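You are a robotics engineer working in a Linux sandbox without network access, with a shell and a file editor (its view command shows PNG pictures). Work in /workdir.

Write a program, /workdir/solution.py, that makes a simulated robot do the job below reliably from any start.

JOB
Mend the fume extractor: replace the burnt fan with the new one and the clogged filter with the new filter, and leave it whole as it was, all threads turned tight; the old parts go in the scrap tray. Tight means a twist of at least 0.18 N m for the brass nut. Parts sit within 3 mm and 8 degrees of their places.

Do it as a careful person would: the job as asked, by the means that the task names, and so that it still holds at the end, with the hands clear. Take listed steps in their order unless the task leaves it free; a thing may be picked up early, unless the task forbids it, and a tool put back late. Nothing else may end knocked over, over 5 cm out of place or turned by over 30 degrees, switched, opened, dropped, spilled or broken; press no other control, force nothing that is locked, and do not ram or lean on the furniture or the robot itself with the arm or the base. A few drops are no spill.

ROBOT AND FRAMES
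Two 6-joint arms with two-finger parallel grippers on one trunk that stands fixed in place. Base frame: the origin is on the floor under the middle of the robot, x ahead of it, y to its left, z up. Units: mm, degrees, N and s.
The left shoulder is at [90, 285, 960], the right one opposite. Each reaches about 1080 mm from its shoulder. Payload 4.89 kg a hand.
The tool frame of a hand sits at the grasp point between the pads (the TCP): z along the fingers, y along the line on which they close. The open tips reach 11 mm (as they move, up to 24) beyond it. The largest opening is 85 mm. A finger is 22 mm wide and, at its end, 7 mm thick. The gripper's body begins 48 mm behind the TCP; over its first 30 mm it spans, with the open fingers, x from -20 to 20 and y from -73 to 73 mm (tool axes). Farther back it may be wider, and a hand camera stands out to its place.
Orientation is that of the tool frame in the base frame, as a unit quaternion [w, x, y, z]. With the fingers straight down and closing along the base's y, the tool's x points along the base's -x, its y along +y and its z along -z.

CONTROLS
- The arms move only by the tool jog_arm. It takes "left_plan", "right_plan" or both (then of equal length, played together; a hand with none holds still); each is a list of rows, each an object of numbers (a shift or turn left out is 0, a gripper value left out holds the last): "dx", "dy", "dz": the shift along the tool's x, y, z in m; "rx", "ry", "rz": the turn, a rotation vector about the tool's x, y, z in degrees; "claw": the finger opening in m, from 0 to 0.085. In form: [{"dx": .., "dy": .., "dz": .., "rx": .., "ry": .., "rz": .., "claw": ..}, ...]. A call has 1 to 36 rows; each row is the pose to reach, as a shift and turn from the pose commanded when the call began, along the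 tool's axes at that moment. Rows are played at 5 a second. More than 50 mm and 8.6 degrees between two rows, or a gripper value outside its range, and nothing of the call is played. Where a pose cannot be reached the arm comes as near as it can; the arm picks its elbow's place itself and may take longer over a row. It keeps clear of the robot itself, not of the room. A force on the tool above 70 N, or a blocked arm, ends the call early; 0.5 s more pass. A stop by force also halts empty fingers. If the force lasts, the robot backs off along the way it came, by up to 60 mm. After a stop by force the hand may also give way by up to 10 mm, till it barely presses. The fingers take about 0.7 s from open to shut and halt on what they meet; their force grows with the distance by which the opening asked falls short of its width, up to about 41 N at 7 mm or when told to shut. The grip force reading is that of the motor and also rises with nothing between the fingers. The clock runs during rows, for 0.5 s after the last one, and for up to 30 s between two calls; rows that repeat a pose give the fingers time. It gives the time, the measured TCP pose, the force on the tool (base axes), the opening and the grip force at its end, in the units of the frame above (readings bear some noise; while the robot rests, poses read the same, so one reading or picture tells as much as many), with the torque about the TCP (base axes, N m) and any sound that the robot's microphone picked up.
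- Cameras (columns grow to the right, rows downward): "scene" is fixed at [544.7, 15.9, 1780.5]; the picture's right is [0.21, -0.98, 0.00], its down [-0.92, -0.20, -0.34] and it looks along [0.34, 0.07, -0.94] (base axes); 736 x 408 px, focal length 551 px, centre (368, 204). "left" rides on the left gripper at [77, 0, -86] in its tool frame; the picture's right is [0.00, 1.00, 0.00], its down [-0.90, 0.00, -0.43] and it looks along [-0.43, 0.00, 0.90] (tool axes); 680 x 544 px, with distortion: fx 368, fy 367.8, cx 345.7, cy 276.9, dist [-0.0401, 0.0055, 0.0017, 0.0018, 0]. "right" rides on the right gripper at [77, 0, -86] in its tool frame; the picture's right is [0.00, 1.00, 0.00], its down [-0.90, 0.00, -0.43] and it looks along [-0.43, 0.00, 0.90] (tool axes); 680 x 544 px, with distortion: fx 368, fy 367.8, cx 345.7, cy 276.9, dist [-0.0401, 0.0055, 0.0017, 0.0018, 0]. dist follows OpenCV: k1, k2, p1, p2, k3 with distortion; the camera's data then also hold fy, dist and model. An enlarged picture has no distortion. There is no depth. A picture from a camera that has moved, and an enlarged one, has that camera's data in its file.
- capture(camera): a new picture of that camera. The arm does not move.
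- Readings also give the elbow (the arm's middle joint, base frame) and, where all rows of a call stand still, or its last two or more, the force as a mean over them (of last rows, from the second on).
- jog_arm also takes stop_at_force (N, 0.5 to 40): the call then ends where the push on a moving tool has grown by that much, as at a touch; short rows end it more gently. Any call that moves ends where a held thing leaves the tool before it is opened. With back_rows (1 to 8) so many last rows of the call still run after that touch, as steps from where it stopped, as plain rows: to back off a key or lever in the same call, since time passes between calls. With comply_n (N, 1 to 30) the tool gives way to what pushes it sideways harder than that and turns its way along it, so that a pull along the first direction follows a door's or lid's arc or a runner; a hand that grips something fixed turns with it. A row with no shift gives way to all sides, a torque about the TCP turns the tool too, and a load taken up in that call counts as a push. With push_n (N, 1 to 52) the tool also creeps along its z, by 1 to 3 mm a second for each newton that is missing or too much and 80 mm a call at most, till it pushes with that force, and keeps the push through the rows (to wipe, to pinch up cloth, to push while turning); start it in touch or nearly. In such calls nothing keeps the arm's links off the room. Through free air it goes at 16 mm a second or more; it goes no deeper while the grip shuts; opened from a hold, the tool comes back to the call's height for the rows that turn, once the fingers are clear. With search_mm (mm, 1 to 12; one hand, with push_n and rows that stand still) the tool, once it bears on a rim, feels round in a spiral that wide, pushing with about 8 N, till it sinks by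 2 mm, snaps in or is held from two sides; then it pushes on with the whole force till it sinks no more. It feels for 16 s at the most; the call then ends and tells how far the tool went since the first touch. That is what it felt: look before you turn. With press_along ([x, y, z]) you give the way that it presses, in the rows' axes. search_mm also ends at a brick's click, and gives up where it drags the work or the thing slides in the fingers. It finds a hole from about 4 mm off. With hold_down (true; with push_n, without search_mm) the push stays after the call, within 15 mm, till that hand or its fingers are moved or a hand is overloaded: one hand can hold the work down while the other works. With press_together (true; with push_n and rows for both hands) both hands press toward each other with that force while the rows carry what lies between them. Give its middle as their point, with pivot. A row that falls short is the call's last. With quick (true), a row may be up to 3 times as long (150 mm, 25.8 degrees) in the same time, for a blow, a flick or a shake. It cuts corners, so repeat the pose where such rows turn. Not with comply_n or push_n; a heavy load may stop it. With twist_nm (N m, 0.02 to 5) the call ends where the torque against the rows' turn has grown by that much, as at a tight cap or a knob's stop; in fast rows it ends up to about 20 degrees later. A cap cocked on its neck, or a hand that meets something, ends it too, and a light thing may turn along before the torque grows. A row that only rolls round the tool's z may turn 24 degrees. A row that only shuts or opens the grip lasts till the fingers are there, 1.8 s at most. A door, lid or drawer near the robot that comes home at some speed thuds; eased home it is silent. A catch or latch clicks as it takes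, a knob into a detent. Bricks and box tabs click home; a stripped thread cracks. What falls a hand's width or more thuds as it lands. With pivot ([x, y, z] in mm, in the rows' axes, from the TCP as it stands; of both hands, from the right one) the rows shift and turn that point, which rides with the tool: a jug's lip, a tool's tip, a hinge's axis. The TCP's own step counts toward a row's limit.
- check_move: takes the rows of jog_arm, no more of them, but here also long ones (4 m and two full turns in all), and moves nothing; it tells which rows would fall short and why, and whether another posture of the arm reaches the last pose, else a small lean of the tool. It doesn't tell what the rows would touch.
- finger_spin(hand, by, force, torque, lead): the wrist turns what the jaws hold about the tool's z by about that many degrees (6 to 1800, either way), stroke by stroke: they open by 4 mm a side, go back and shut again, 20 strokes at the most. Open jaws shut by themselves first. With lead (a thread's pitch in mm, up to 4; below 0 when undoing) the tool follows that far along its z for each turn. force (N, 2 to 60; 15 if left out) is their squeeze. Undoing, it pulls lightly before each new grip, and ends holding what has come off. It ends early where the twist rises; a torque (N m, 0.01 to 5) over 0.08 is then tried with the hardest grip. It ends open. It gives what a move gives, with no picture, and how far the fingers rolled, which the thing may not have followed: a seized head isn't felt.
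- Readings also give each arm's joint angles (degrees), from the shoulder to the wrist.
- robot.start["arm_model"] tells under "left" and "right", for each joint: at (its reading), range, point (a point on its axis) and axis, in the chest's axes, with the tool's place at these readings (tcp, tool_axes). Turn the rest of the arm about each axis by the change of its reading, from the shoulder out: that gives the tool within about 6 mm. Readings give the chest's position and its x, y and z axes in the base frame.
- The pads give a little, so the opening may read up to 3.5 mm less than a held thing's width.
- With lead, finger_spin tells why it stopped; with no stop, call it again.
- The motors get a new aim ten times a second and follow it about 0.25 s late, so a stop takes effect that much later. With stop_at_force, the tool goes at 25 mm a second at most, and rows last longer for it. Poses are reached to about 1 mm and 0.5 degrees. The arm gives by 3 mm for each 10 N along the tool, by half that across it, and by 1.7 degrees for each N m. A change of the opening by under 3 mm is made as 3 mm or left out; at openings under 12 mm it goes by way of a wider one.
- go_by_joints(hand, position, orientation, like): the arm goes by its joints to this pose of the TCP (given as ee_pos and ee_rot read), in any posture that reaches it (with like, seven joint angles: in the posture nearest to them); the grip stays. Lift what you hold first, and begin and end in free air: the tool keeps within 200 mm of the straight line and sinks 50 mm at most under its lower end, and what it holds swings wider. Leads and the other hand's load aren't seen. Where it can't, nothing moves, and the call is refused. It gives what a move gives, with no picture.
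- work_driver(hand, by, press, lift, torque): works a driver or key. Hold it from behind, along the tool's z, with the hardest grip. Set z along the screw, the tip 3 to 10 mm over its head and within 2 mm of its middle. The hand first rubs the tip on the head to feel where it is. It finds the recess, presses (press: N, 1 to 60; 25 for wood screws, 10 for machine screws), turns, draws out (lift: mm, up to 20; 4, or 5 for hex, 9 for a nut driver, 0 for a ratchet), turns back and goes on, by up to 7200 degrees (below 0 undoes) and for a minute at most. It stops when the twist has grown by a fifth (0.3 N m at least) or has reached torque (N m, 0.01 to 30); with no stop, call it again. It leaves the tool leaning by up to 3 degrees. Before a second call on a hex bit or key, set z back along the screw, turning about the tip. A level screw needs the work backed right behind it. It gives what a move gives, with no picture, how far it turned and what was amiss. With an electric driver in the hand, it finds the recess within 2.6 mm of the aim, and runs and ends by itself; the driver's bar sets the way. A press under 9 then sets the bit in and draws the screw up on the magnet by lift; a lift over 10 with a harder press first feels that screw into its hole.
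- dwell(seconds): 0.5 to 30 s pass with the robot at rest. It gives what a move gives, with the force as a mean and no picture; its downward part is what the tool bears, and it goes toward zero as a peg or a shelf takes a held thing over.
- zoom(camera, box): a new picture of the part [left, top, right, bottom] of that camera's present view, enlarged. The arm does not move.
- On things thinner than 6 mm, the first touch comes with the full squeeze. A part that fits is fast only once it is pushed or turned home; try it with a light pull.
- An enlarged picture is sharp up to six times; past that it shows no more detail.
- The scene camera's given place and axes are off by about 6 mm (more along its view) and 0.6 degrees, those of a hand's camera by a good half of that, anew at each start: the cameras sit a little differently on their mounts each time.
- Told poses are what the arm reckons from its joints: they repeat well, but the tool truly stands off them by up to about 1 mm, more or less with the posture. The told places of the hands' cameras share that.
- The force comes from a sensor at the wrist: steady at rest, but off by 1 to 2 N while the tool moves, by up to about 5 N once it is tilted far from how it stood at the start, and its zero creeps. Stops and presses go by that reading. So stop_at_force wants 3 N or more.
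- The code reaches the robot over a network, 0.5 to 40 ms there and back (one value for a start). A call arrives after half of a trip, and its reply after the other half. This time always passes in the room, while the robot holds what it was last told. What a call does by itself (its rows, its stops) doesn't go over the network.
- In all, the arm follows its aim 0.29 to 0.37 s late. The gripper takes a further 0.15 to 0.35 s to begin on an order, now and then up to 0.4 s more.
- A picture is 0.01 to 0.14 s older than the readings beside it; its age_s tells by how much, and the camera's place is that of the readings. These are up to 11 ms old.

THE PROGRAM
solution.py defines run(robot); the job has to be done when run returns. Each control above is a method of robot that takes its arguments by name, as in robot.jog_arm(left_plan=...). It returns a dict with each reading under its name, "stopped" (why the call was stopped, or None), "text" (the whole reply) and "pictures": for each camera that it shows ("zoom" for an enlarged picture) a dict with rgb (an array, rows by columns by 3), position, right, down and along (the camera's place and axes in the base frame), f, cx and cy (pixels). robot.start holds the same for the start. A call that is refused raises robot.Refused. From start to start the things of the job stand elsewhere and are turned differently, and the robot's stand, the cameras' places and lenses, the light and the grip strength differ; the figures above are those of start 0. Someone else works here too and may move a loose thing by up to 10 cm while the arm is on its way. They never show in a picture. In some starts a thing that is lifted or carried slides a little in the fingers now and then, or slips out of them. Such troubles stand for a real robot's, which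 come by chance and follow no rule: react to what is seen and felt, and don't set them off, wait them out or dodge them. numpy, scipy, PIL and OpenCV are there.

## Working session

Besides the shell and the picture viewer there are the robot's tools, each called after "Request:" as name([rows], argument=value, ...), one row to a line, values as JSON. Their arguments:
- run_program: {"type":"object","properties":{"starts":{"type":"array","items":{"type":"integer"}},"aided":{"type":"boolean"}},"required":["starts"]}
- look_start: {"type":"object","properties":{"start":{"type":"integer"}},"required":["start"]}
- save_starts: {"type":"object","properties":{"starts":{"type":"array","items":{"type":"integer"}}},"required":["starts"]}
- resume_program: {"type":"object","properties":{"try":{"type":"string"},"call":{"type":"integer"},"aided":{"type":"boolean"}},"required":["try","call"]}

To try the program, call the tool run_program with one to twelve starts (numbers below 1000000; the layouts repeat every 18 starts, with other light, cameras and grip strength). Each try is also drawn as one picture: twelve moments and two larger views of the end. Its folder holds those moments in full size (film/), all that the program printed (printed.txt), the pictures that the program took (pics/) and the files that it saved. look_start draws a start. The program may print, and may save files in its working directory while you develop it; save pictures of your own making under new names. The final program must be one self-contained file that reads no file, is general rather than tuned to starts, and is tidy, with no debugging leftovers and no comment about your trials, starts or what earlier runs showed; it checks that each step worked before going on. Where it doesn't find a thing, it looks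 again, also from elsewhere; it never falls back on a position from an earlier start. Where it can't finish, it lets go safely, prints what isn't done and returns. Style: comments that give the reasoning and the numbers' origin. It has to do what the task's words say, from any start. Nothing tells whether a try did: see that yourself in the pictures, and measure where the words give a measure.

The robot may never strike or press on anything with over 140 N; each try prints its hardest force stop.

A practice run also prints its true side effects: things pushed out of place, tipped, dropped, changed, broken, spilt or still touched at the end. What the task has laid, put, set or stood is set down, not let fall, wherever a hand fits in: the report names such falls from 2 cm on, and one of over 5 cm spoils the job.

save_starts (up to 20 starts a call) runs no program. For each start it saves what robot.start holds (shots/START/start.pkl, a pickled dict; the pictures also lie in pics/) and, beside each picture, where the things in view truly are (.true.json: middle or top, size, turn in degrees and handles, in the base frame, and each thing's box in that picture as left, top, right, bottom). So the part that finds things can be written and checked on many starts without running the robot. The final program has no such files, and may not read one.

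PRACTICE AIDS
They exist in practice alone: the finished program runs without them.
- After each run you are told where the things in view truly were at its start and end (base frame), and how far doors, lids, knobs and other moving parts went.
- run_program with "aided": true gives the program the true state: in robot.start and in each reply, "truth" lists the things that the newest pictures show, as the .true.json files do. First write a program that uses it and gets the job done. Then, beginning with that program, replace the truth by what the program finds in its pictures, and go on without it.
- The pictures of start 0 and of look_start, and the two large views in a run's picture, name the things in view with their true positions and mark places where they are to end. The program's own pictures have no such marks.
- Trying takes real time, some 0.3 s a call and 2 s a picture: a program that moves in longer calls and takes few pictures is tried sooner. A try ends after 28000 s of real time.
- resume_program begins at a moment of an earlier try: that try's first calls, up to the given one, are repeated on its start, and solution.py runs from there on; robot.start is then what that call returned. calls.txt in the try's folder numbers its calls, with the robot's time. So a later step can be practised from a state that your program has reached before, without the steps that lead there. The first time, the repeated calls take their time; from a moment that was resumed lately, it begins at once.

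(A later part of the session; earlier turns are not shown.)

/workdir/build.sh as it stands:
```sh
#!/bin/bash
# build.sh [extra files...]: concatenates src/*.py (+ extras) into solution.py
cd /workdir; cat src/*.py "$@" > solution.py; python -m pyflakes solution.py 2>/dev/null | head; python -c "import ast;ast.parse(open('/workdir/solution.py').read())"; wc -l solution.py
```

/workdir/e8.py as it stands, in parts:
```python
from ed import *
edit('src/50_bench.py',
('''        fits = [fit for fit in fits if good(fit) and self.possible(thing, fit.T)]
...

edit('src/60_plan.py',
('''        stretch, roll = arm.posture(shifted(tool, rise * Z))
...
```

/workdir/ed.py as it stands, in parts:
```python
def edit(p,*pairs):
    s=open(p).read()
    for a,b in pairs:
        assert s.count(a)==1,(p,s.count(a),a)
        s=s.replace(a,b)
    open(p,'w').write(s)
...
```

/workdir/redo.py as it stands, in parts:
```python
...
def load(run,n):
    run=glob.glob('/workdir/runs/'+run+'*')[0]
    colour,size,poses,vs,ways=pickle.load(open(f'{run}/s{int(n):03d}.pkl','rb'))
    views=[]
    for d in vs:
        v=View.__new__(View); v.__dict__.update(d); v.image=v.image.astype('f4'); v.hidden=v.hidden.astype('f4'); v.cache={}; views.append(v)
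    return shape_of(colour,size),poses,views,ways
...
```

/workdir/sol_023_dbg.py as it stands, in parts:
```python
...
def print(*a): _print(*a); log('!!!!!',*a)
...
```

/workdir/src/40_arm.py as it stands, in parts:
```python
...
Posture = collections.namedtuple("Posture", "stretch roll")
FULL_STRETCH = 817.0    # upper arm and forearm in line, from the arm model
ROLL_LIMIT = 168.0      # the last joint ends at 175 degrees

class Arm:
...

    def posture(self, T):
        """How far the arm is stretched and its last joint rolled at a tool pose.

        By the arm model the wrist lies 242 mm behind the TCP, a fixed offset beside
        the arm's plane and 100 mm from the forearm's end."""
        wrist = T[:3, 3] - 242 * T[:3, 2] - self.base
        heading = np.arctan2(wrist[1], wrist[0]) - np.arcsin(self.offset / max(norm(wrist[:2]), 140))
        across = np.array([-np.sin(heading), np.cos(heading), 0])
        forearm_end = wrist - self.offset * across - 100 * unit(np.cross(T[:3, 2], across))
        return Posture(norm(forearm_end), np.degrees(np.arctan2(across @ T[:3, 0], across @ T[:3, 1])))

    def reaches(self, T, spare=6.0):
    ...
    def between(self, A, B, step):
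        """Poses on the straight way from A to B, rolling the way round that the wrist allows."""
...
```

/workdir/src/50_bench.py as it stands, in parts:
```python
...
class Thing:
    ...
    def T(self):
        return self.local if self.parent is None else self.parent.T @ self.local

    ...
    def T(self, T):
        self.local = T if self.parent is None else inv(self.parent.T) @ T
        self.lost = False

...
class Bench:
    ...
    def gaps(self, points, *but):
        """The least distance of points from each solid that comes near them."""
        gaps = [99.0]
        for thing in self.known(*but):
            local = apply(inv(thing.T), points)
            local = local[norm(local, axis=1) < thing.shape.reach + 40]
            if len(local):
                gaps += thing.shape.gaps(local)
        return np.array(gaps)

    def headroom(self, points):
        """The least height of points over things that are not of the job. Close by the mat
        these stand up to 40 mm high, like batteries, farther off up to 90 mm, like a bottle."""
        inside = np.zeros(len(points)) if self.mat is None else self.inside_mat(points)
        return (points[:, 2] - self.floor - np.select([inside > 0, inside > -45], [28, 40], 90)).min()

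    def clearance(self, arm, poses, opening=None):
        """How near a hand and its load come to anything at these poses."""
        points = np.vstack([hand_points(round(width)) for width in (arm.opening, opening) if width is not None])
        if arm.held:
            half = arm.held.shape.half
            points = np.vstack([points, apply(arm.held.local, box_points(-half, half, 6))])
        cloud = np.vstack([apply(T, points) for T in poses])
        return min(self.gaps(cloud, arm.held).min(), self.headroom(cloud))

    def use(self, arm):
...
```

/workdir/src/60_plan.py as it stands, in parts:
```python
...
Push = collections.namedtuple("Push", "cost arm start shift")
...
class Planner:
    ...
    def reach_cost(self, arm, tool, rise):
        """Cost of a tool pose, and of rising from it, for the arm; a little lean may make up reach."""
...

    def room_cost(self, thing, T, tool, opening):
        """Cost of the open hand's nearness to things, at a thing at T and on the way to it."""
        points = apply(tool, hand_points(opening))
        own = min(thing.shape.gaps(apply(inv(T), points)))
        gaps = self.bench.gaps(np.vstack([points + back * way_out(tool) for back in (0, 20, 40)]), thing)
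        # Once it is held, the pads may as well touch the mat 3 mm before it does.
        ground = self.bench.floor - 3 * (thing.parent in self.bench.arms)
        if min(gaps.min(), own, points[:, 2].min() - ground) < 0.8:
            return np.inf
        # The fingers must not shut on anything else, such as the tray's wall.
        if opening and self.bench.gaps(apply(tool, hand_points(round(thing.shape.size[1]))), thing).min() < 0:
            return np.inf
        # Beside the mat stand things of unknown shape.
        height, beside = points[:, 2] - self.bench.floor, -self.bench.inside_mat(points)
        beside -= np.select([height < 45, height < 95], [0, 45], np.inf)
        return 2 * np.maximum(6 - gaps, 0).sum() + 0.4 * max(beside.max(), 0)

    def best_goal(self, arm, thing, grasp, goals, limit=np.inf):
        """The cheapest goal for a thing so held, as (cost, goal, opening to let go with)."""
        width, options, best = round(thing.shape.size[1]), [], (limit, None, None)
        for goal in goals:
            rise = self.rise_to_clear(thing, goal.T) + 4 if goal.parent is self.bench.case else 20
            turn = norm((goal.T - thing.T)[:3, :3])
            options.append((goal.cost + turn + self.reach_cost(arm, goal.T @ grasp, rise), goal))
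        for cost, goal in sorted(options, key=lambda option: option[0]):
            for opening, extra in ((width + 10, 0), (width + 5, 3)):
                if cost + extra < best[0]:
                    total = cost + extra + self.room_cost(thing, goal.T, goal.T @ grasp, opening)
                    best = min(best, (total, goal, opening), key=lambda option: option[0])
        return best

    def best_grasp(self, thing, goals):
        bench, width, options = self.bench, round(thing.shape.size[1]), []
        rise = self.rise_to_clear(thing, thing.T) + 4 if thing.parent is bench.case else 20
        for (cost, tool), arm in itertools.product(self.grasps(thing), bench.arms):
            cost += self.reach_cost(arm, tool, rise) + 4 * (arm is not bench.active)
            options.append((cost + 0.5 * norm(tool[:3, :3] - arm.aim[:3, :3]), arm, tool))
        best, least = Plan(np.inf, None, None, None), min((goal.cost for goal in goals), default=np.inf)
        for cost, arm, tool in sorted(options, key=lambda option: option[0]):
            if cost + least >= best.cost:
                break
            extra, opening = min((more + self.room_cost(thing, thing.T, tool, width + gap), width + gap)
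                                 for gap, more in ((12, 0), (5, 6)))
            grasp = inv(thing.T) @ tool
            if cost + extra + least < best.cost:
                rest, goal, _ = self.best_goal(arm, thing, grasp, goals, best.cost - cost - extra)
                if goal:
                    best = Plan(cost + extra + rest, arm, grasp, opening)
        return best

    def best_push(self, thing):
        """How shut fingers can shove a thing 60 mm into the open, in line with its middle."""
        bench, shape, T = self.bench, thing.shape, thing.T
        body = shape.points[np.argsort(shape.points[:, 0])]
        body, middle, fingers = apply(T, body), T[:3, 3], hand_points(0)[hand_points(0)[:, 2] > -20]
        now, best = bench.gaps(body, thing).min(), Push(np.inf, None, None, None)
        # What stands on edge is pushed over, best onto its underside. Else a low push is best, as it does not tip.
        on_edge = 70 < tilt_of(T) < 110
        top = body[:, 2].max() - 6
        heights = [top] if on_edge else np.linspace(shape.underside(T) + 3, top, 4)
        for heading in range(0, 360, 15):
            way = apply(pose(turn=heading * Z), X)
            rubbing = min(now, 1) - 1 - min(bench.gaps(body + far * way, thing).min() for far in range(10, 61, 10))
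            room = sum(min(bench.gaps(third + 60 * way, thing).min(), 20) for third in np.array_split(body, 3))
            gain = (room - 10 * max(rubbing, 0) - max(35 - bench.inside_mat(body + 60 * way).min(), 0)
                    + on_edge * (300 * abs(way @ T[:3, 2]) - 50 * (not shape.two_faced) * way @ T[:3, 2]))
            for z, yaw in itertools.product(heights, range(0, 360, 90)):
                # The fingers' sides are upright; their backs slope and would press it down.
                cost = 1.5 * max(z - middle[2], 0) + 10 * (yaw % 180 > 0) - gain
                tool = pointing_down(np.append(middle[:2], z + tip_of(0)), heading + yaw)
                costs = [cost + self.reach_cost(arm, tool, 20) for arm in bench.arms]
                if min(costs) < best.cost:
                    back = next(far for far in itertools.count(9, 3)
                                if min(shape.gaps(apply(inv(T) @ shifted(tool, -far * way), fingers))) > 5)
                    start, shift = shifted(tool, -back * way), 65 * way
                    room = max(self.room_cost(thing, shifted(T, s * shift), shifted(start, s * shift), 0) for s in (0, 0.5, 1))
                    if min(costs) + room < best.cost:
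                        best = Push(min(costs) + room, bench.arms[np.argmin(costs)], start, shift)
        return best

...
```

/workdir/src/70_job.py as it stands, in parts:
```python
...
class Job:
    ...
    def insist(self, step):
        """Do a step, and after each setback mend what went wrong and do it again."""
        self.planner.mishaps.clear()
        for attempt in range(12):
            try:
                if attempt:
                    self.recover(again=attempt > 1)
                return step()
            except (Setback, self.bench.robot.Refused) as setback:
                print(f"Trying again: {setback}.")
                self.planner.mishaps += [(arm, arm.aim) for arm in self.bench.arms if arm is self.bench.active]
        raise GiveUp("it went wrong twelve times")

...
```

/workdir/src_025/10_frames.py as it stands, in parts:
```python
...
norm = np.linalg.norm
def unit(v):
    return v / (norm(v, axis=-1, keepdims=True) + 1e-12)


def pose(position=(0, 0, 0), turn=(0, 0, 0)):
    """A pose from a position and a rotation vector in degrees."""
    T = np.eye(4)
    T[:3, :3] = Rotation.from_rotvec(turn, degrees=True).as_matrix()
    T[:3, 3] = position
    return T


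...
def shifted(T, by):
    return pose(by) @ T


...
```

```bash
cd /workdir; for s in 1010 1013 1014; do echo "== $s"; grep -E '!!!!!|HUNTED|PUSH|plan|>>>>>' runs/028_start$s/log.txt | sed -E 's/HUNTED #/#/; s/Trying again: //; s/ +/ /g' | grep -v 'no grip on' | grep -v 'cost inf' | awk '{k=$0; sub(/^ #[0-9]+ /,"",k); split(k,a,"TRUE"); if(a[2]!="" && a[2]==last) next; last=a[2]; print}' | cut -c1-125 | head -$([ $s = 1010 ] && echo 32 || echo 19); done
```

```text
== 1010
 plan first nut cost 59.0 left 38 lean 35 6.4s
 #67 first nut [765.1 80.2 774.4] y1.9 t90.0 TRUE [([765.0, 80.0, 775.0], 1.0, 90)]
 PUSH first nut cost -391.6 left [764.9 110.3 804.2] y180.0 t180.0 [ -0. -65. 0.] 0.3s
 #81 first nut [765.2 62.3 769.5] y1.8 t0.0 TRUE [([765.0, 62.0, 769.0], -45.0, 0)]
>>>>> test upside down first nut
 #88 first nut [765. 62.6 769.5] y12.2 t0.0 TRUE [([765.0, 62.0, 769.0], -45.0, 0)]
>>>>> done upside down first nut
 plan new filter cost 14.4 left 68 lean 0 0.1s
>>>>> test leaning
 #114 new filter [806.3 60. 789.3] y-87.8 t90.0 TRUE [([807.0, 60.0, 790.0], -88.0, 90)]
 PUSH new filter cost -82.5 left [826.5 135.3 833.5] y165.0 t180.0 [-16.8 -62.8 0. ] 0.5s
 #120 new filter [804.5 14.4 790.8] y-81.1 t75.8 TRUE [([799.0, 13.0, 790.0], -81.0, 90)]
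 PUSH new filter cost -83.2 left [834.5 -37.6 835.9] y-150.0 t180.0 [-32.5 56.3 0. ] 0.5s
 #123 new filter [773.6 12.7 778.1] y-93.6 t9.4 TRUE [([774.0, 12.0, 779.0], -94.0, 171)]
 plan new filter cost 35.3 right 61 lean 10 1.8s
 #142 new filter [ 762.7 -110.6 768.7] y-89.7 t0.0 TRUE [([763.0, -111.0, 770.0], -90.0, 180)]
>>>>> done leaning
 plan new filter cost 2.1 right 68 lean 0 0.2s
>>>>> test close
 #150 new filter [789.1 43.2 778.4] y89.9 t20.6 TRUE [([790.0, 42.0, 779.0], 90.0, 160)]
 PUSH new filter cost 10.4 left [789.1 121.2 804.4] y180.0 t180.0 [ -0. -65. 0.] 2.0s
 #153 new filter [787.6 -9.1 769. ] y89.0 t0.0 TRUE [([788.0, -10.0, 770.0], 89.0, 180)]
>>>>> done close
 plan new filter cost 19.3 left 68 lean 0 0.5s
>>>>> test edge
 #164 new filter [787.8 47.3 778.6] y-90.3 t20.8 TRUE [([788.0, 47.0, 779.0], -91.0, 159)]
 PUSH new filter cost 18.8 left [787.8 125.3 804.6] y180.0 t180.0 [ -0. -65. 0.] 1.9s
 #167 new filter [788.8 -5.9 777.4] y-90.9 t7.7 TRUE [([789.0, -7.0, 778.0], -91.0, 172)]
 plan new filter cost 23.3 left 68 lean 6 0.9s
 #179 new filter [759.9 -51.8 769.2] y-89.9 t0.0 TRUE [([760.0, -52.0, 770.0], -90.0, 180)]
>>>>> done edge
== 1013
 plan first nut cost 57.9 right 38 lean 35 13.3s
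!!!!! the first nut slipped out of the fingers.
 #69 first nut [ 710.9 -137.7 770.9] y159.6 t0.0 TRUE [([710.0, -138.0, 769.0], -84.0, 0)]
 plan first nut cost 69.9 right 38 lean 35 10.9s
!!!!! the first nut slipped out of the fingers.
 #78 first nut [ 689.7 -152.4 770.9] y119.8 t0.0 TRUE [([689.0, -152.0, 769.0], -119.0, 0)]
 PUSH first nut cost -36.6 left [ 722.5 -151.6 796.6] y90.0 t180.0 [-65. 0. 0.] 1.1s
 #96 first nut [ 639.4 -152.3 770.9] y117.1 t0.0 TRUE [([639.0, -152.0, 769.0], -123.0, 0)]
 plan first nut cost 54.9 right 38 lean 55 15.7s
!!!!! the first nut is not where it was.
 #114 first nut [ 639.3 -152.1 770.9] y123.7 t0.0 TRUE [([639.0, -152.0, 769.0], -123.0, 0)]
 plan first nut cost 58.7 right 38 lean 35 14.0s
 #146 first nut [ 626.9 -209.5 775.8] y0.3 t90.0 TRUE [([626.0, -210.0, 775.0], 0.0, 90)]
 plan first nut cost 60.5 right 38 lean 35 5.3s
 #162 first nut [ 626.9 -150.4 770.3] y-122.3 t180.0 TRUE [([627.0, -150.0, 769.0], -21.0, 180)]
>>>>> test upside down first nut
 #169 first nut [ 627.1 -150.3 770.3] y-118.4 t180.0 TRUE [([627.0, -150.0, 769.0], -21.0, 180)]
 plan first nut cost 65.6 right 38 lean 55 11.6s
 #180 first nut [ 627.8 -150.3 775.8] y0.9 t90.0 TRUE [([627.0, -150.0, 775.0], -179.0, 90)]
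== 1014
 plan first nut cost 53.9 right 38 lean 35 13.5s
!!!!! the right arm did not arrive: stopped in row 3 (right hand): the arm was blocked (forearm on something outside); the co
 #71 first nut [634.8 200.7 770.2] y121.8 t0.0 TRUE [([635.0, 200.0, 769.0], 125.0, 0)]
 plan first nut cost 53.6 right 38 lean 35 12.5s
!!!!! something was in the hand's way.
 #80 first nut [665.5 199.7 770.2] y3.2 t0.0 TRUE [([665.0, 200.0, 769.0], 4.0, 0)]
 plan first nut cost 54.8 right 38 lean 55 10.8s
 #108 first nut [658.7 203.7 775.1] y0.5 t90.0 TRUE [([658.0, 204.0, 775.0], 0.0, 90)]
 plan first nut cost 80.2 left 38 lean 35 4.6s
 #124 first nut [600.5 261.6 769.6] y108.8 t180.0 TRUE [([601.0, 262.0, 769.0], 41.0, 180)]
>>>>> test upside down first nut
 #131 first nut [600.5 261.6 769.6] y135.9 t180.0 TRUE [([601.0, 262.0, 769.0], 41.0, 180)]
 plan first nut cost 60.9 left 38 lean 55 11.1s
 #142 first nut [599.3 261.2 775.1] y-0.0 t90.0 TRUE [([599.0, 261.0, 775.0], -180.0, 90)]
 plan first nut cost 93.5 left 38 lean 45 4.2s
 #155 first nut [662.5 202.4 770.2] y-3.0 t0.0 TRUE [([663.0, 202.0, 769.0], 131.0, 0)]
>>>>> done upside down first nut
 plan new filter cost 0.8 left 68 lean 0 0.1s
>>>>> test leaning
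```

```bash
cd /workdir && f=runs/028_start1014/log.txt; for n in $(grep -n -E '!!!!!' $f | head -2| cut -d: -f1); do sed -n "$((n-3)),$((n+1))p" $f | cut -c1-170; done; grep -n -i 'blocked' runs/028_start1014/calls.txt | head -3 | cut -c1-600; sed -n '1,3p' runs/028_start1014/calls.txt | cut -c1-300; python - <<'E'
import pickle,glob
s=pickle.load(open(sorted(glob.glob('/workdir/shots/*/start.pkl'))[0],'rb'))
m=s['arm_model']['right']; print(m['point'],m['axis'],m['tcp'])
E
```

```text
454s r lift [666.7  45.  805.5] w 26.1 F [-1.2, 0.2, -0.7] G 43.4  
462s r travel [635.  180.2 829.4] w 26.1 F [0.8, 1.6, 0.6] G 43.5  ['the right forearm leant on something, up to 61 N', 'hardest press of base, trunk or arm so far: 36 N'
463s r set_down [637.4 180.3 831.2] w 26.1 F [1.3, 1.3, 0.7] G 44.2 stopped in row 3 (right hand): the arm was blocked (forearm  ['the right forearm leant on something, u
!!!!! Trying again: the right arm did not arrive: stopped in row 3 (right hand): the arm was blocked (forearm on something outside); the commanded pose is now the measure
464s r travel [637.5 180.9 834.2] w 26.1 F [1.8, 1.5, 0.7] G 44.2  ['the right forearm leant on something, up to 38 N', 'hardest press of base, trunk or arm so far: 46 N'
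530s r travel [634.1 179.  841.6] w 26.1 F [1.2, 1.6, 1.0] G 43.9  ['hardest press of base, trunk or arm so far: 46 N', 'stops so far: 1']
533s r travel [631.  177.4 839.9] w 26.1 F [2.0, 2.1, 0.6] G 43.9 stopped in row 3 (right hand): the arm was blocked (forearm  ['the right forearm leant on something, up 
534s r travel [634.  179.  842.1] w 26.1 F [0.7, 2.2, 0.3] G 44.0  ['hardest press of base, trunk or arm so far: 46 N', 'stops so far: 2']
!!!!! Trying again: something was in the hand's way.
539s r travel [653.4 202.8 840.9] w 26.1 F [0.0, -0.4, 0.4] G 43.3  ['hardest press of base, trunk or arm so far: 46 N', 'stops so far: 2']
1 3.7 s jog_arm
2 5.7 s jog_arm
3 5.7 s capture
[[60.0, -420.0, 0.0], [49.3, -282.4, 0.0], [49.3, -282.4, 0.0], [146.7, -406.2, 415.9], [537.3, -375.7, 405.5], [527.4, -249.1, 405.5], [627.2, -241.3, 305.5]] [[0.0, 0.0, 1.0], [-0.0778, 0.997, 0.0], [0.0, 0.0, 0.0], [-0.0778, 0.997, 0.0], [0.0778, -0.997, 0.0], [-0.997, -0.0778, -0.0006], [0.0006, 0.0001, -1.0]] [627.3, -241.3, 163.5]
```

```bash
cd /workdir && python - <<'E'
from ed import *
edit('src/40_arm.py',
('''    def posture(self, T):
        """How far the arm is stretched and its last joint rolled at a tool pose.

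        By the arm model''','''    def forearm_end(self, T):
        """Where the forearm ends at a tool pose, from the arm's base, and the normal of the arm's plane.

        By the arm model'''),
("""        forearm_end = wrist - self.offset * across - 100 * unit(np.cross(T[:3, 2], across))
        return Posture(norm(forearm_end), np.degrees(np.arctan2(across @ T[:3, 0], across @ T[:3, 1])))
""",'''        return wrist - self.offset * across - 100 * unit(np.cross(T[:3, 2], across)), across

    def posture(self, T):
        """How far the arm is stretched and its last joint rolled at a tool pose."""
        end, across = self.forearm_end(T)
        return Posture(norm(end), np.degrees(np.arctan2(across @ T[:3, 0], across @ T[:3, 1])))

    def links(self, T):
        """Points along the forearm and the link after it. The elbow is up, about halfway."""
        end, across = self.forearm_end(T)
        elbow = end / 2 + unit(np.cross(end, across)) * np.sqrt(max(FULL_STRETCH ** 2 - end @ end, 0)) / 2
        steps = np.outer(np.linspace(0, 1, 10), elbow - end), np.outer((0.5, 1), self.offset * across)
        return self.base + end + np.vstack(steps)
'''),
("""ROLL_LIMIT = 168.0 ""","""LINK_RADIUS = 60.0      # of the forearm's and the wrist's housings, at most
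ROLL_LIMIT = 168.0 """))
edit('src/50_bench.py',
("thing.shape.reach + 40]","thing.shape.reach + LINK_RADIUS + 20]"),
('''    def clearance(self, arm, poses, opening=None):
        """How near a hand and its load come to anything at these poses."""
''','''    def elbow_room(self, arm, poses):
        """How near the forearm comes to anything at these tool poses; a leaning hand brings it low."""
        points = np.vstack([arm.links(T) for T in poses])
        return min(self.gaps(points, arm.held).min(), self.headroom(points)) - LINK_RADIUS

    def clearance(self, arm, poses, opening=None):
        """How near an arm and its load come to anything at these poses."""
'''),
("""arm.held).min(), self.headroom(cloud))
""","""arm.held).min(), self.headroom(cloud), self.elbow_room(arm, poses))
"""))
edit('src/60_plan.py',
("""    def room_cost(self, thing, T, tool, opening):
        \"\"\"Cost of the open hand's nearness to things, at a thing at T and on the way to it.\"\"\"
""","""    def room_cost(self, arm, thing, T, tool, opening):
        \"\"\"Cost of the open hand's nearness to things, at a thing at T and on the way to it.\"\"\"
        if self.bench.elbow_room(arm, [tool]) < 12:
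            return np.inf
"""),
("self.room_cost(thing, goal.T","self.room_cost(arm, thing, goal.T"),
("self.room_cost(thing, thing.T","self.room_cost(arm, thing, thing.T"))
between('src/60_plan.py','                costs = [cost + self.reach_cost(arm, tool, 20)','        return best\n\n    # --- Goals') if 0 else None
edit('src/60_plan.py',
("""                costs = [cost + self.reach_cost(arm, tool, 20) for arm in bench.arms]
                if min(costs) < best.cost:
""","""                arm = min(bench.arms, key=lambda arm: self.reach_cost(arm, tool, 20))
                cost += self.reach_cost(arm, tool, 20)
                if cost < best.cost:
"""),
("""                    room = max(self.room_cost(thing, shifted(T, s * shift), shifted(start, s * shift), 0) for s in (0, 0.5, 1))
                    if min(costs) + room < best.cost:
                        best = Push(min(costs) + room, bench.arms[np.argmin(costs)], start, shift)
""","""                    cost += max(self.room_cost(arm, thing, shifted(T, s * shift), shifted(start, s * shift), 0)
                                for s in (0, 0.5, 1))
                    if cost < best.cost:
                        best = Push(cost, arm, start, shift)
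"""))
E
python off.py 2>&1 | cut -c1-170 | sed -E 's/ +/ /g' | grep -v '^0\.\|^\[' | awk 'NR<=11 || /t180|t90|t45/' | head -24
```

```text
(817, -50)
first nut [817. -95. 865.5] y-90.0 t0.0 cost 23 right 38 lean 0 tip [ 0. 0. -5.3] -> [ 817. -170. 769.5] y-90.0 t0.0 lean 0 1.0s
second nut [817. -5. 865.5] y-90.0 t0.0 cost 25 left 38 lean 0 tip [ 0. 0. -5.3] -> [772. 85. 769.5] y-90.0 t0.0 lean 0 1.2s
grille [817. -50. 853.] y-90.0 t0.0 cost 16 right 68 lean 0 tip [ 0. 0. -2.8] -> [ 712. -170. 767.] y-90.0 t0.0 lean 0 0.1s
clogged filter [817. -50. 840.] y-90.0 t0.0 cost 22 right 68 lean 0 tip [ 0. 0. -5.8] -> [ 837. -284. 774.] y-90.0 t0.0 lean 0 3.0s
duct [817. -50. 825.] y-90.0 t0.0 cost 13 right 68 lean 0 tip [ 0. 0. -4.8] -> [712. -20. 769.] y-90.0 t0.0 lean 0 0.1s
burnt fan [817. -50. 808.] y-90.0 t0.0 cost 17 right 62 lean 0 tip [ 0. 0. -7.8] -> [ 837. -387. 776.] y-90.0 t0.0 lean 0 1.7s
first nut [717. -30. 769.5] y30.0 t180.0 cost 77 left 38 lean 45 tip [ 6.4 -3.7 -2.5] -> [712. 40. 778.] y-0.0 t90.0 lean 45 7.6s
first nut [717. -30. 775.] y30.0 t90.0 no grip 3.0s; push -380 left [724.8 -59. 804.8] y-165.0 t180.0 [-16.8 62.8 0. ] 0.3s
first nut [717. -30. 772.3] y30.0 t45.0 cost 68 left 38 lean 10 tip [-0. -4.5 5.4] -> [712. 40. 769.5] y-30.0 t0.0 lean 55 7.3s
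new fan [ 717. -170. 772.] y30.0 t180.0 cost 61 right 62 lean 35 tip [ 0. -1. 1.5] -> [ 712. -185. 790.] y180.0 t90.0 lean 55 9.3s
new fan [ 717. -170. 787.] y30.0 t90.0 cost 61 right 62 lean 55 tip [-0. -1.8 -2.6] -> [ 712. -185. 772.] y180.0 t0.0 lean 35 4.6s
grille [750. -40. 785.1] y-90.0 t47.0 no grip 0.0s; push -7 left [ 750. -118. 800.9] y180.0 t180.0 [ 0. 65. 0.] 2.8s
grille [738. -40. 767.] y-90.0 t0.0 no grip 2.0s; push -16 left [ 738. -118. 789.2] y180.0 t180.0 [ 0. 65. 0.] 2.6s
grille [709. -40. 790.] y-90.0 t90.0 no grip 0.0s; push -287 left [730. -40. 834.2] y180.0 t180.0 [-65. 0. 0.] 0.1s
first nut [767. 70. 769.5] y30.0 t180.0 cost 78 right 38 lean 45 tip [ 0. 7.4 -2.5] -> [762. -10. 778.] y-0.0 t90.0 lean 45 7.1s
first nut [767. 70. 775.] y30.0 t90.0 no grip 3.0s; push -380 left [774.8 41. 804.8] y-165.0 t180.0 [-16.8 62.8 0. ] 0.3s
first nut [767. 70. 772.3] y30.0 t45.0 cost 68 left 38 lean 10 tip [-0. -4.5 5.4] -> [747. 125. 769.5] y-30.0 t0.0 lean 55 6.1s
new fan [767. -70. 772.] y30.0 t180.0 cost 60 right 62 lean 35 tip [ 0. -1. 1.5] -> [762. -85. 790.] y180.0 t90.0 lean 55 8.6s
new fan [767. -70. 787.] y30.0 t90.0 cost 59 right 62 lean 55 tip [ 0. -1.8 -2.6] -> [762. -85. 772.] y180.0 t0.0 lean 35 4.7s
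grille [800. 60. 785.1] y-90.0 t47.0 no grip 0.0s; push -7 left [800. -18. 800.9] y180.0 t180.0 [ 0. 65. 0.] 2.8s
grille [788. 60. 767.] y-90.0 t0.0 no grip 1.8s; push -16 left [788. -18. 789.2] y180.0 t180.0 [ 0. 65. 0.] 2.7s
grille [759. 60. 790.] y-90.0 t90.0 no grip 0.0s; push -287 left [783. 60. 834.2] y180.0 t180.0 [-65. 0. 0.] 0.2s
first nut [567. 120. 769.5] y30.0 t180.0 cost 77 left 38 lean 45 tip [ 6.4 -3.7 -2.5] -> [562. 175. 778.] y-0.0 t90.0 lean 45 7.7s
```

```bash
cd /workdir; ./build.sh dbg.py inj.py
```

```text
2071 solution.py
```

Request:
run_program(starts=[1014,1017,1020,1023,1024,1025], aided=true)

```text
start 1014: the program ran to its end; ended at 1635 s after 540 calls; force stops 0; side effects: none; picture: runs/029_start1014/film.png
truly, at the start (base frame, mm): new fan middle [551.0, -93.0, 772.0], turned 2.0 degrees; fan duct middle [667.0, -100.0, 825.0], turned -90.0 degrees; new filter middle [579.0, 83.0, 770.0], turned -97.0 degrees; intake grille middle [667.0, -100.0, 853.0], turned -90.0 degrees; brass nut middle [667.0, -55.0, 866.0], turned -90.0 degrees; brass nut middle [667.0, -145.0, 866.0], turned -90.0 degrees; burnt fan middle [667.0, -100.0, 808.0], turned -90.0 degrees; clogged filter middle [667.0, -100.0, 840.0], turned -90.0 degrees; scrap top [687.0, -370.0, 766.0], turned -90.0 degrees; blue press top middle [631.0, -593.0, 850.0], turned to 0.0 degrees (shut 0.0, open 20.0); gel bottle cap middle [631.0, -593.0, 836.0], turned 154.0 degrees; hand gel bottle middle [631.0, -593.0, 794.0], turned 154.0 degrees; scrap tray middle [687.0, -370.0, 774.0], turned -90.0 degrees; extractor case middle [667.0, -100.0, 816.0], turned -90.0 degrees; rechargeable battery middle [787.0, 79.0, 778.0], turned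 95.0 degrees; rechargeable battery middle [787.0, 115.0, 778.0], turned 58.0 degrees
truly, at the end (base frame, mm): new fan middle [666.0, -102.0, 808.0], turned 0.0 degrees; fan duct middle [666.0, -102.0, 825.0], turned -90.0 degrees; new filter middle [665.0, -102.0, 840.0], turned -90.0 degrees; intake grille middle [666.0, -102.0, 853.0], turned -90.0 degrees; brass nut middle [666.0, -57.0, 866.0], turned 37.0 degrees; brass nut middle [665.0, -147.0, 866.0], turned 23.0 degrees; burnt fan middle [686.0, -437.0, 776.0], turned -90.0 degrees; clogged filter middle [687.0, -334.0, 774.0], turned -90.0 degrees; scrap top [687.0, -370.0, 766.0], turned -90.0 degrees; blue press top middle [631.0, -593.0, 850.0], turned to 0.0 degrees (shut 0.0, open 20.0); gel bottle cap middle [631.0, -593.0, 836.0], turned 154.0 degrees; hand gel bottle middle [631.0, -593.0, 794.0], turned 154.0 degrees; scrap tray middle [687.0, -370.0, 774.0], turned -90.0 degrees
truly, parts that move: blue press top turns from 0 (shut) to 20 (open) degrees: 0 at the start, 0 to 0 on the way, 0 at the end
Trying again: the first nut slipped out of the fingers.
Trying again: the duct slipped out of the fingers.
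Trying again: the duct slipped out of the fingers.
Trying again: the grille slipped out of the fingers.
Trying again: the second nut slipped out of the fingers.
The extractor is mended.

start 1017: the program ran to its end; ended at 1604 s after 534 calls; force stops 0; side effects: none; picture: runs/029_start1017/film.png
truly, at the start (base frame, mm): new fan middle [922.0, 199.0, 769.0], turned -30.0 degrees; fan duct middle [817.0, 100.0, 825.0], turned -90.0 degrees; new filter middle [841.0, 425.0, 770.0], turned -114.0 degrees; intake grille middle [817.0, 100.0, 853.0], turned -90.0 degrees; brass nut middle [817.0, 145.0, 866.0], turned -90.0 degrees; brass nut middle [817.0, 55.0, 866.0], turned -90.0 degrees; clogged filter middle [817.0, 100.0, 840.0], turned -90.0 degrees; scrap top [837.0, -170.0, 766.0], turned -90.0 degrees; blue press top middle [781.0, -393.0, 850.0], turned to 0.0 degrees (shut 0.0, open 20.0); scrap tray middle [837.0, -170.0, 774.0], turned -90.0 degrees; gel bottle cap middle [781.0, -393.0, 836.0], turned 154.0 degrees
truly, at the end (base frame, mm): new fan middle [817.0, 100.0, 808.0], turned -90.0 degrees; fan duct middle [816.0, 100.0, 825.0], turned -90.0 degrees; new filter middle [817.0, 100.0, 840.0], turned -90.0 degrees; intake grille middle [817.0, 100.0, 853.0], turned -90.0 degrees; brass nut middle [816.0, 145.0, 866.0], turned 92.0 degrees; brass nut middle [817.0, 55.0, 866.0], turned -22.0 degrees; burnt fan middle [838.0, -237.0, 776.0], turned -90.0 degrees; clogged filter middle [836.0, -132.0, 774.0], turned -90.0 degrees; scrap top [837.0, -170.0, 766.0], turned -90.0 degrees; blue press top middle [781.0, -393.0, 850.0], turned to 0.0 degrees (shut 0.0, open 20.0); gel bottle cap middle [781.0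, -393.0, 836.0], turned 154.0 degrees; hand gel bottle middle [781.0, -393.0, 794.0], turned 154.0 degrees
truly, parts that move: blue press top turns from 0 (shut) to 20 (open) degrees: 0 at the start, 0 to 0 on the way, 0 at the end; test button slides from 0 (shut) to 2 (open) mm: -0 at the start, -0 to -0 on the way, -0 at the end
Trying again: the first nut slipped out of the fingers.
Trying again: the second nut slipped out of the fingers.
Trying again: the grille slipped out of the fingers.
Trying again: the burnt fan slipped out of the fingers.
Trying again: the duct is not where it was.
Trying again: the new filter slipped out of the fingers.
The extractor is mended.

start 1020: the program ran to its end; ended at 3105 s after 1206 calls; force stops 0; side effects: fx nut1 on the floor; picture: runs/029_start1020/film.png
truly, at the start (base frame, mm): new fan middle [866.0, -6.0, 771.0], turned -128.0 degrees; fan duct middle [767.0, -100.0, 825.0], turned -90.0 degrees; new filter middle [788.0, 181.0, 770.0], turned 101.0 degrees; intake grille middle [767.0, -100.0, 853.0], turned -90.0 degrees; brass nut middle [767.0, -55.0, 866.0], turned -90.0 degrees; brass nut middle [767.0, -145.0, 866.0], turned -90.0 degrees; burnt fan middle [767.0, -100.0, 808.0], turned -90.0 degrees; clogged filter middle [767.0, -100.0, 840.0], turned -90.0 degrees; scrap top [787.0, -370.0, 766.0], turned -90.0 degrees; blue press top middle [731.0, -593.0, 850.0], turned to 0.0 degrees (shut 0.0, open 20.0); gel bottle cap middle [731.0, -593.0, 836.0], turned 154.0 degrees; scrap tray middle [787.0, -370.0, 774.0], turned -90.0 degrees; hand gel bottle middle [731.0, -593.0, 794.0], turned 154.0 degrees; rechargeable battery middle [887.0, 151.0, 778.0], turned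 21.0 degrees; rechargeable battery middle [887.0, 115.0, 778.0], turned 58.0 degrees
truly, at the end (base frame, mm): new fan middle [767.0, -101.0, 808.0], turned -90.0 degrees; fan duct middle [767.0, -100.0, 825.0], turned -91.0 degrees; new filter middle [766.0, -101.0, 840.0], turned 90.0 degrees; intake grille middle [766.0, -101.0, 853.0], turned -91.0 degrees; brass nut middle [766.0, -145.0, 866.0], turned -9.0 degrees; burnt fan middle [787.0, -437.0, 776.0], turned -90.0 degrees; clogged filter middle [787.0, -334.0, 774.0], turned -90.0 degrees; scrap top [787.0, -370.0, 766.0], turned -90.0 degrees; blue press top middle [731.0, -593.0, 850.0], turned to 0.0 degrees (shut 0.0, open 20.0); gel bottle cap middle [731.0, -593.0, 836.0], turned 154.0 degrees; hand gel bottle middle [731.0, -593.0, 794.0], turned 154.0 degrees
truly, parts that move: blue press top turns from 0 (shut) to 20 (open) degrees: 0 at the start, 0 to 0 on the way, 0 at the end; test button slides from 0 (shut) to 2 (open) mm: -0 at the start, -0 to -0 on the way, -0 at the end; battery charger lid turns from 0 (shut) to 125 (open) degrees: -0 at the start, -0 to -0 on the way, -0 at the end
Trying again: the first nut slipped out of the fingers.
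Trying again: the grille slipped out of the fingers.
Trying again: no grip on the grille was free.
Trying again: the duct slipped out of the fingers.
Trying again: the burnt fan slipped out of the fingers.
Trying again: the new fan slipped out of the fingers.
Trying again: the new fan slipped out of the fingers.
Trying again: the grille slipped out of the fingers.
Trying again: the second nut slipped out of the fingers.
Trying again: the second nut is not where it was.
Trying again: no grip on the second nut was free.
Trying again: no grip on the second nut was free.
Trying again: no grip on the second nut was free.
Trying again: no grip on the second nut was free.
Trying again: no grip on the second nut was free.
Trying again: no grip on the second nut was free.
Trying again: the second nut is not where it was.
Trying again: no grip on the second nut was free.
Trying again: no grip on the second nut was free.
Trying again: no grip on the second nut was free.
Stopped, since it went wrong twelve times. Not done: screw on the second nut, check the scrap tray, clear the hands.

start 1023: the program ran to its end; ended at 2145 s after 725 calls; force stops 0; side effects: none; picture: runs/029_start1023/film.png
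truly, at the start (base frame, mm): new fan middle [696.0, 207.0, 772.0], turned 164.0 degrees; fan duct middle [817.0, -50.0, 825.0], turned -90.0 degrees; new filter middle [795.0, 269.0, 770.0], turned 90.0 degrees; intake grille middle [817.0, -50.0, 853.0], turned -90.0 degrees; brass nut middle [817.0, -5.0, 866.0], turned -90.0 degrees; brass nut middle [817.0, -95.0, 866.0], turned -90.0 degrees; burnt fan middle [817.0, -50.0, 808.0], turned -90.0 degrees; clogged filter middle [817.0, -50.0, 840.0], turned -90.0 degrees; scrap top [837.0, -320.0, 766.0], turned -90.0 degrees
truly, at the end (base frame, mm): new fan middle [816.0, -51.0, 808.0], turned 179.0 degrees; fan duct middle [815.0, -51.0, 825.0], turned -90.0 degrees; new filter middle [815.0, -50.0, 840.0], turned 89.0 degrees; intake grille middle [815.0, -50.0, 853.0], turned -91.0 degrees; brass nut middle [816.0, -6.0, 866.0], turned 22.0 degrees; brass nut middle [815.0, -96.0, 866.0], turned -93.0 degrees; burnt fan middle [836.0, -387.0, 776.0], turned -90.0 degrees; clogged filter middle [838.0, -284.0, 774.0], turned -90.0 degrees; scrap top [837.0, -320.0, 766.0], turned -90.0 degrees; blue press top middle [781.0, -543.0, 850.0], turned to 0.0 degrees (shut 0.0, open 20.0); gel bottle cap middle [781.0, -543.0, 836.0], turned 154.0 degrees; hand gel bottle middle [781.0, -543.0, 794.0], turned 154.0 degrees
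truly, parts that move: blue press top turns from 0 (shut) to 20 (open) degrees: 0 at the start, 0 to 0 on the way, 0 at the end
Trying again: the first nut slipped out of the fingers.
Trying again: the grille slipped out of the fingers.
Trying again: the grille slipped out of the fingers.
Trying again: the second nut slipped out of the fingers.
Trying again: no grip on the second nut was free.
Trying again: no grip on the second nut was free.
Trying again: no grip on the second nut was free.
Trying again: no grip on the second nut was free.
Trying again: no grip on the second nut was free.
Trying again: no grip on the second nut was free.
Trying again: the second nut slipped out of the fingers.
Trying again: no grip on the second nut was free.
The extractor is mended.

start 1024: the program ran to its end; ended at 1842 s after 607 calls; force stops 0; side effects: none; picture: runs/029_start1024/film.png
truly, at the start (base frame, mm): new fan middle [669.0, 209.0, 772.0], turned 173.0 degrees; fan duct middle [717.0, -100.0, 825.0], turned -90.0 degrees; new filter middle [743.0, 46.0, 770.0], turned -3.0 degrees; intake grille middle [717.0, -100.0, 853.0], turned -90.0 degrees; brass nut middle [717.0, -55.0, 866.0], turned -90.0 degrees; brass nut middle [717.0, -145.0, 866.0], turned -90.0 degrees; burnt fan middle [717.0, -100.0, 808.0], turned -90.0 degrees; clogged filter middle [717.0, -100.0, 840.0], turned -90.0 degrees; scrap top [737.0, -370.0, 766.0], turned -90.0 degrees; scrap tray middle [737.0, -370.0, 774.0], turned -90.0 degrees; blue press top middle [681.0, -593.0, 850.0], turned to 0.0 degrees (shut 0.0, open 20.0); extractor case middle [717.0, -100.0, 816.0], turned -90.0 degrees; gel bottle cap middle [681.0, -593.0, 836.0], turned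 154.0 degrees; project board middle [682.0, -100.0, 756.0], turned -90.0 degrees; hand gel bottle middle [681.0, -593.0, 794.0], turned 154.0 degrees; rechargeable battery middle [837.0, 151.0, 778.0], turned 21.0 degrees
truly, at the end (base frame, mm): new fan middle [717.0, -100.0, 808.0], turned 180.0 degrees; fan duct middle [718.0, -101.0, 825.0], turned -90.0 degrees; new filter middle [717.0, -101.0, 840.0], turned -90.0 degrees; intake grille middle [717.0, -101.0, 853.0], turned -90.0 degrees; brass nut middle [717.0, -55.0, 866.0], turned -116.0 degrees; brass nut middle [717.0, -145.0, 866.0], turned 139.0 degrees; burnt fan middle [738.0, -437.0, 776.0], turned -89.0 degrees; clogged filter middle [738.0, -334.0, 774.0], turned -90.0 degrees; scrap top [737.0, -370.0, 766.0], turned -90.0 degrees; blue press top middle [681.0, -593.0, 850.0], turned to 0.0 degrees (shut 0.0, open 20.0); gel bottle cap middle [681.0, -593.0, 836.0], turned 154.0 degrees; hand gel bottle middle [681.0, -593.0, 794.0], turned 154.0 degrees; scrap tray middle [737.0, -370.0, 774.0], turned -90.0 degrees
truly, parts that move: blue press top turns from 0 (shut) to 20 (open) degrees: 0 at the start, 0 to 0 on the way, 0 at the end
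Trying again: the first nut slipped out of the fingers.
Trying again: the second nut slipped out of the fingers.
Trying again: the grille slipped out of the fingers.
Trying again: the burnt fan slipped out of the fingers.
Trying again: the burnt fan slipped out of the fingers.
Trying again: the grille is not where it was.
Trying again: no grip on the grille was free.
Trying again: the grille slipped out of the fingers.
The extractor is mended.

start 1025: the program ran to its end; ended at 2049 s after 693 calls; force stops 0; side effects: none; picture: runs/029_start1025/film.png
truly, at the start (base frame, mm): new fan middle [681.0, 182.0, 772.0], turned -44.0 degrees; fan duct middle [667.0, 50.0, 825.0], turned -90.0 degrees; new filter middle [668.0, 306.0, 770.0], turned 76.0 degrees; intake grille middle [667.0, 50.0, 853.0], turned -90.0 degrees; brass nut middle [667.0, 95.0, 866.0], turned -90.0 degrees; brass nut middle [667.0, 5.0, 866.0], turned -90.0 degrees; burnt fan middle [667.0, 50.0, 808.0], turned -90.0 degrees; clogged filter middle [667.0, 50.0, 840.0], turned -90.0 degrees; scrap top [687.0, -220.0, 766.0], turned -90.0 degrees; blue press top middle [631.0, -443.0, 850.0], turned to 0.0 degrees (shut 0.0, open 20.0); gel bottle cap middle [631.0, -443.0, 836.0], turned 154.0 degrees; scrap tray middle [687.0, -220.0, 774.0], turned -90.0 degrees; rechargeable battery middle [787.0, 301.0, 778.0], turned 21.0 degrees; rechargeable battery middle [787.0, 265.0, 778.0], turned 58.0 degrees; hand gel bottle middle [631.0, -443.0, 794.0], turned 154.0 degrees; rechargeable battery middle [823.0, 301.0, 778.0], turned -90.0 degrees
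truly, at the end (base frame, mm): new fan middle [667.0, 51.0, 808.0], turned 0.0 degrees; fan duct middle [667.0, 51.0, 825.0], turned -89.0 degrees; new filter middle [666.0, 51.0, 840.0], turned 91.0 degrees; intake grille middle [667.0, 51.0, 853.0], turned -89.0 degrees; brass nut middle [666.0, 95.0, 866.0], turned -92.0 degrees; brass nut middle [667.0, 5.0, 866.0], turned 78.0 degrees; burnt fan middle [687.0, -288.0, 776.0], turned -90.0 degrees; clogged filter middle [685.0, -185.0, 774.0], turned -90.0 degrees; scrap top [687.0, -220.0, 766.0], turned -90.0 degrees; blue press top middle [631.0, -443.0, 850.0], turned to 0.0 degrees (shut 0.0, open 20.0); gel bottle cap middle [631.0, -443.0, 836.0], turned 154.0 degrees; hand gel bottle middle [631.0, -443.0, 794.0], turned 154.0 degrees
truly, parts that move: blue press top turns from 0 (shut) to 20 (open) degrees: 0 at the start, 0 to 0 on the way, 0 at the end
Trying again: the first nut slipped out of the fingers.
Trying again: the grille slipped out of the fingers.
Trying again: the clogged filter is not where it was.
Trying again: the burnt fan slipped out of the fingers.
Trying again: the burnt fan slipped out of the fingers.
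Trying again: the burnt fan slipped out of the fingers.
Trying again: the new fan slipped out of the fingers.
Trying again: the duct slipped out of the fingers.
Trying again: the grille is not where it was.
Trying again: the grille slipped out of the fingers.
The extractor is mended.
```

```bash
cd /workdir; cp -r src src_029; for s in 1020 1023; do echo "== $s"; n=$(grep -n "screw_on \['second" runs/029_start$s/log.txt | head -1 | cut -d: -f1); tail -n +$n runs/029_start$s/log.txt | grep -E '!!!!!|HUNTED|PUSH|plan|>>>>>|shove.*stopped' | sed -E 's/HUNTED #/#/; s/Trying again: //; s/ +/ /g; s/second nut//; s/t180.0 \[(.*)\] [0-9.]+s$/[\1]/; s/w 0.0 F.*stopped/stopped/' | grep -v 'no grip on' | grep -v 'cost inf' | awk '{k=$0; split(k,a,"TRUE"); if(a[2]!="" && a[2]==last) next; last=a[2]; print}' | cut -c1-105 | head -34; done
```

```text
== 1020
 plan  cost 6.7 right 38 lean 0 3.8s
>>>>> drop  [767. -55.8 892.4] y-120.4 t0.1
!!!!! the  slipped out of the fingers.
 #283  [578.4 59. 767.7] y-102.0 t71.1 TRUE []
 plan  cost 76.3 left 38 lean 35 1.7s
!!!!! the  is not where it was.
 #302  [592.8 270.7 776.7] y-86.7 t105.0 TRUE []
 PUSH  cost -33.0 left [551.8 82.6 791.2] y180.0 [65. 0. 0.]
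 #351  [584.1 207.7 792.5] y-88.7 t90.0 TRUE []
 PUSH  cost -259.7 left [551.9 77.7 798.6] y180.0 [65. 0. 0.]
 #404  [593.2 148.6 801.9] y-91.1 t90.0 TRUE []
 PUSH  cost -366.8 right [557.9 40.3 792.7] y180.0 [65. 0. 0.]
 #456  [583.8 109.8 764.7] y-92.2 t108.5 TRUE []
 PUSH  cost -355.6 right [552.1 81.2 794.9] y180.0 [65. 0. 0.]
 #491  [575.9 98.3 779.9] y-93.9 t112.1 TRUE []
 PUSH  cost -256.3 right [552.2 83.8 796.9] y-0.0 [65. 0. 0.]
 #576  [589.8 222.9 768.9] y-89.8 t83.0 TRUE []
 PUSH  cost -28.3 right [557.1 44.7 792.3] y-15.0 [ 62.8 -16.8 0. ]
 #647  [582.3 73.9 765. ] y-85.6 t108.9 TRUE []
 plan  cost 120.9 right 38 lean 55 2.0s
!!!!! the  is not where it was.
 #711  [579.1 58.3 766.1] y-95.4 t72.4 TRUE []
 PUSH  cost -372.3 left [569.3 232.9 806.1] y180.0 [65. 0. 0.]
 #759  [583.8 252.8 833.3] y-91.7 t82.0 TRUE []
 PUSH  cost -24.6 left [553.4 63.4 792.2] y-0.0 [65. 0. 0.]
 #820  [597.2 113. 766.5] y-87.8 t99.7 TRUE []
 PUSH  cost -15.8 left [548.7 62. 791.7] y-0.0 [65. 0. 0.]
!!!!! Stopped, since it went wrong twelve times. Not done: screw on the , check the scrap tray, clear the
== 1023
 plan  cost 6.0 right 38 lean 0 1.7s
>>>>> drop  [815.4 -93.2 869.5] y60.3 t0.1
!!!!! the  slipped out of the fingers.
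 #221  [896.3 -82.8 770.4] y-94.7 t180.0 TRUE [([897.0, -85.0, 769.0], 151.0, 180)]
 PUSH  cost -12.7 right [ 896.3 -115.8 796.7] y180.0 [ 0. 65. 0.]
 #234  [896.1 -37.3 770.4] y-118.9 t180.0 TRUE [([897.0, -39.0, 769.0], 158.0, 180)]
 PUSH  cost 0.1 right [895.5 -4.6 796.7] y180.0 [ -0. -65. 0.]
1444s r shove [895.2 -35.6 798.5] stopped in row 11 (right hand): the force on the tool change 
 #257  [898.4 -54.1 770.4] y50.1 t180.0 TRUE [([899.0, -56.0, 769.0], 158.0, 180)]
 PUSH  cost 9.5 right [906.4 -23. 790.1] y-15.0 [-16.8 -62.8 0. ]
1505s r shove [894.4 -66.9 789.3] stopped in row 14 (right hand): the force on the tool change 
 #271  [886.7 -94.3 770.4] y114.2 t180.0 TRUE [([887.0, -96.0, 769.0], 150.0, 180)]
 PUSH  cost -27.1 right [894.8 -61.9 790.1] y-15.0 [-16.8 -62.8 0. ]
1564s r shove [891.4 -75.2 790. ] stopped in row 7 (right hand): the force on the tool changed 
 #285  [ 884.7 -102.4 770.4] y76.6 t180.0 TRUE [([885.0, -104.0, 769.0], 150.0, 180)]
 PUSH  cost -29.2 right [892.8 -70.3 794.5] y-15.0 [-16.8 -62.8 0. ]
1621s r shove [ 884. -102.6 794.6] stopped in row 11 (right hand): the force on the tool change 
 #299  [ 879.5 -123.6 770.4] y82.5 t180.0 TRUE [([880.0, -125.0, 769.0], 150.0, 180)]
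 PUSH  cost -38.7 right [895.8 -94.7 796.7] y150.0 [-32.5 -56.3 0. ]
1676s r shove [ 873.7 -133.1 796.1] stopped in row 13 (right hand): the force on the tool change 
 #313  [ 867.4 -148.3 770.4] y145.9 t180.0 TRUE [([868.0, -150.0, 769.0], 143.0, 180)]
 plan  cost 110.8 right 38 lean 55 3.9s
!!!!! the  slipped out of the fingers.
 #331  [ 828.9 -161.3 770.4] y-177.9 t180.0 TRUE [([829.0, -163.0, 769.0], -109.0, 180)]
 plan  cost 100.7 right 38 lean 55 4.8s
 #349  [ 714.4 -153.6 775.9] y-0.1 t90.0 TRUE [([715.0, -155.0, 775.0], 0.0, 90)]
 PUSH  cost -399.7 left [ 714.4 -129.6 805.7] y90.0 [ -0. -65. 0.]
 #356  [ 715.9 -170.9 771. ] y11.2 t0.0 TRUE [([716.0, -172.0, 769.0], -45.0, 0)]
 plan  cost 6.0 right 38 lean 0 2.2s
!!!!! The extractor is mended.
```

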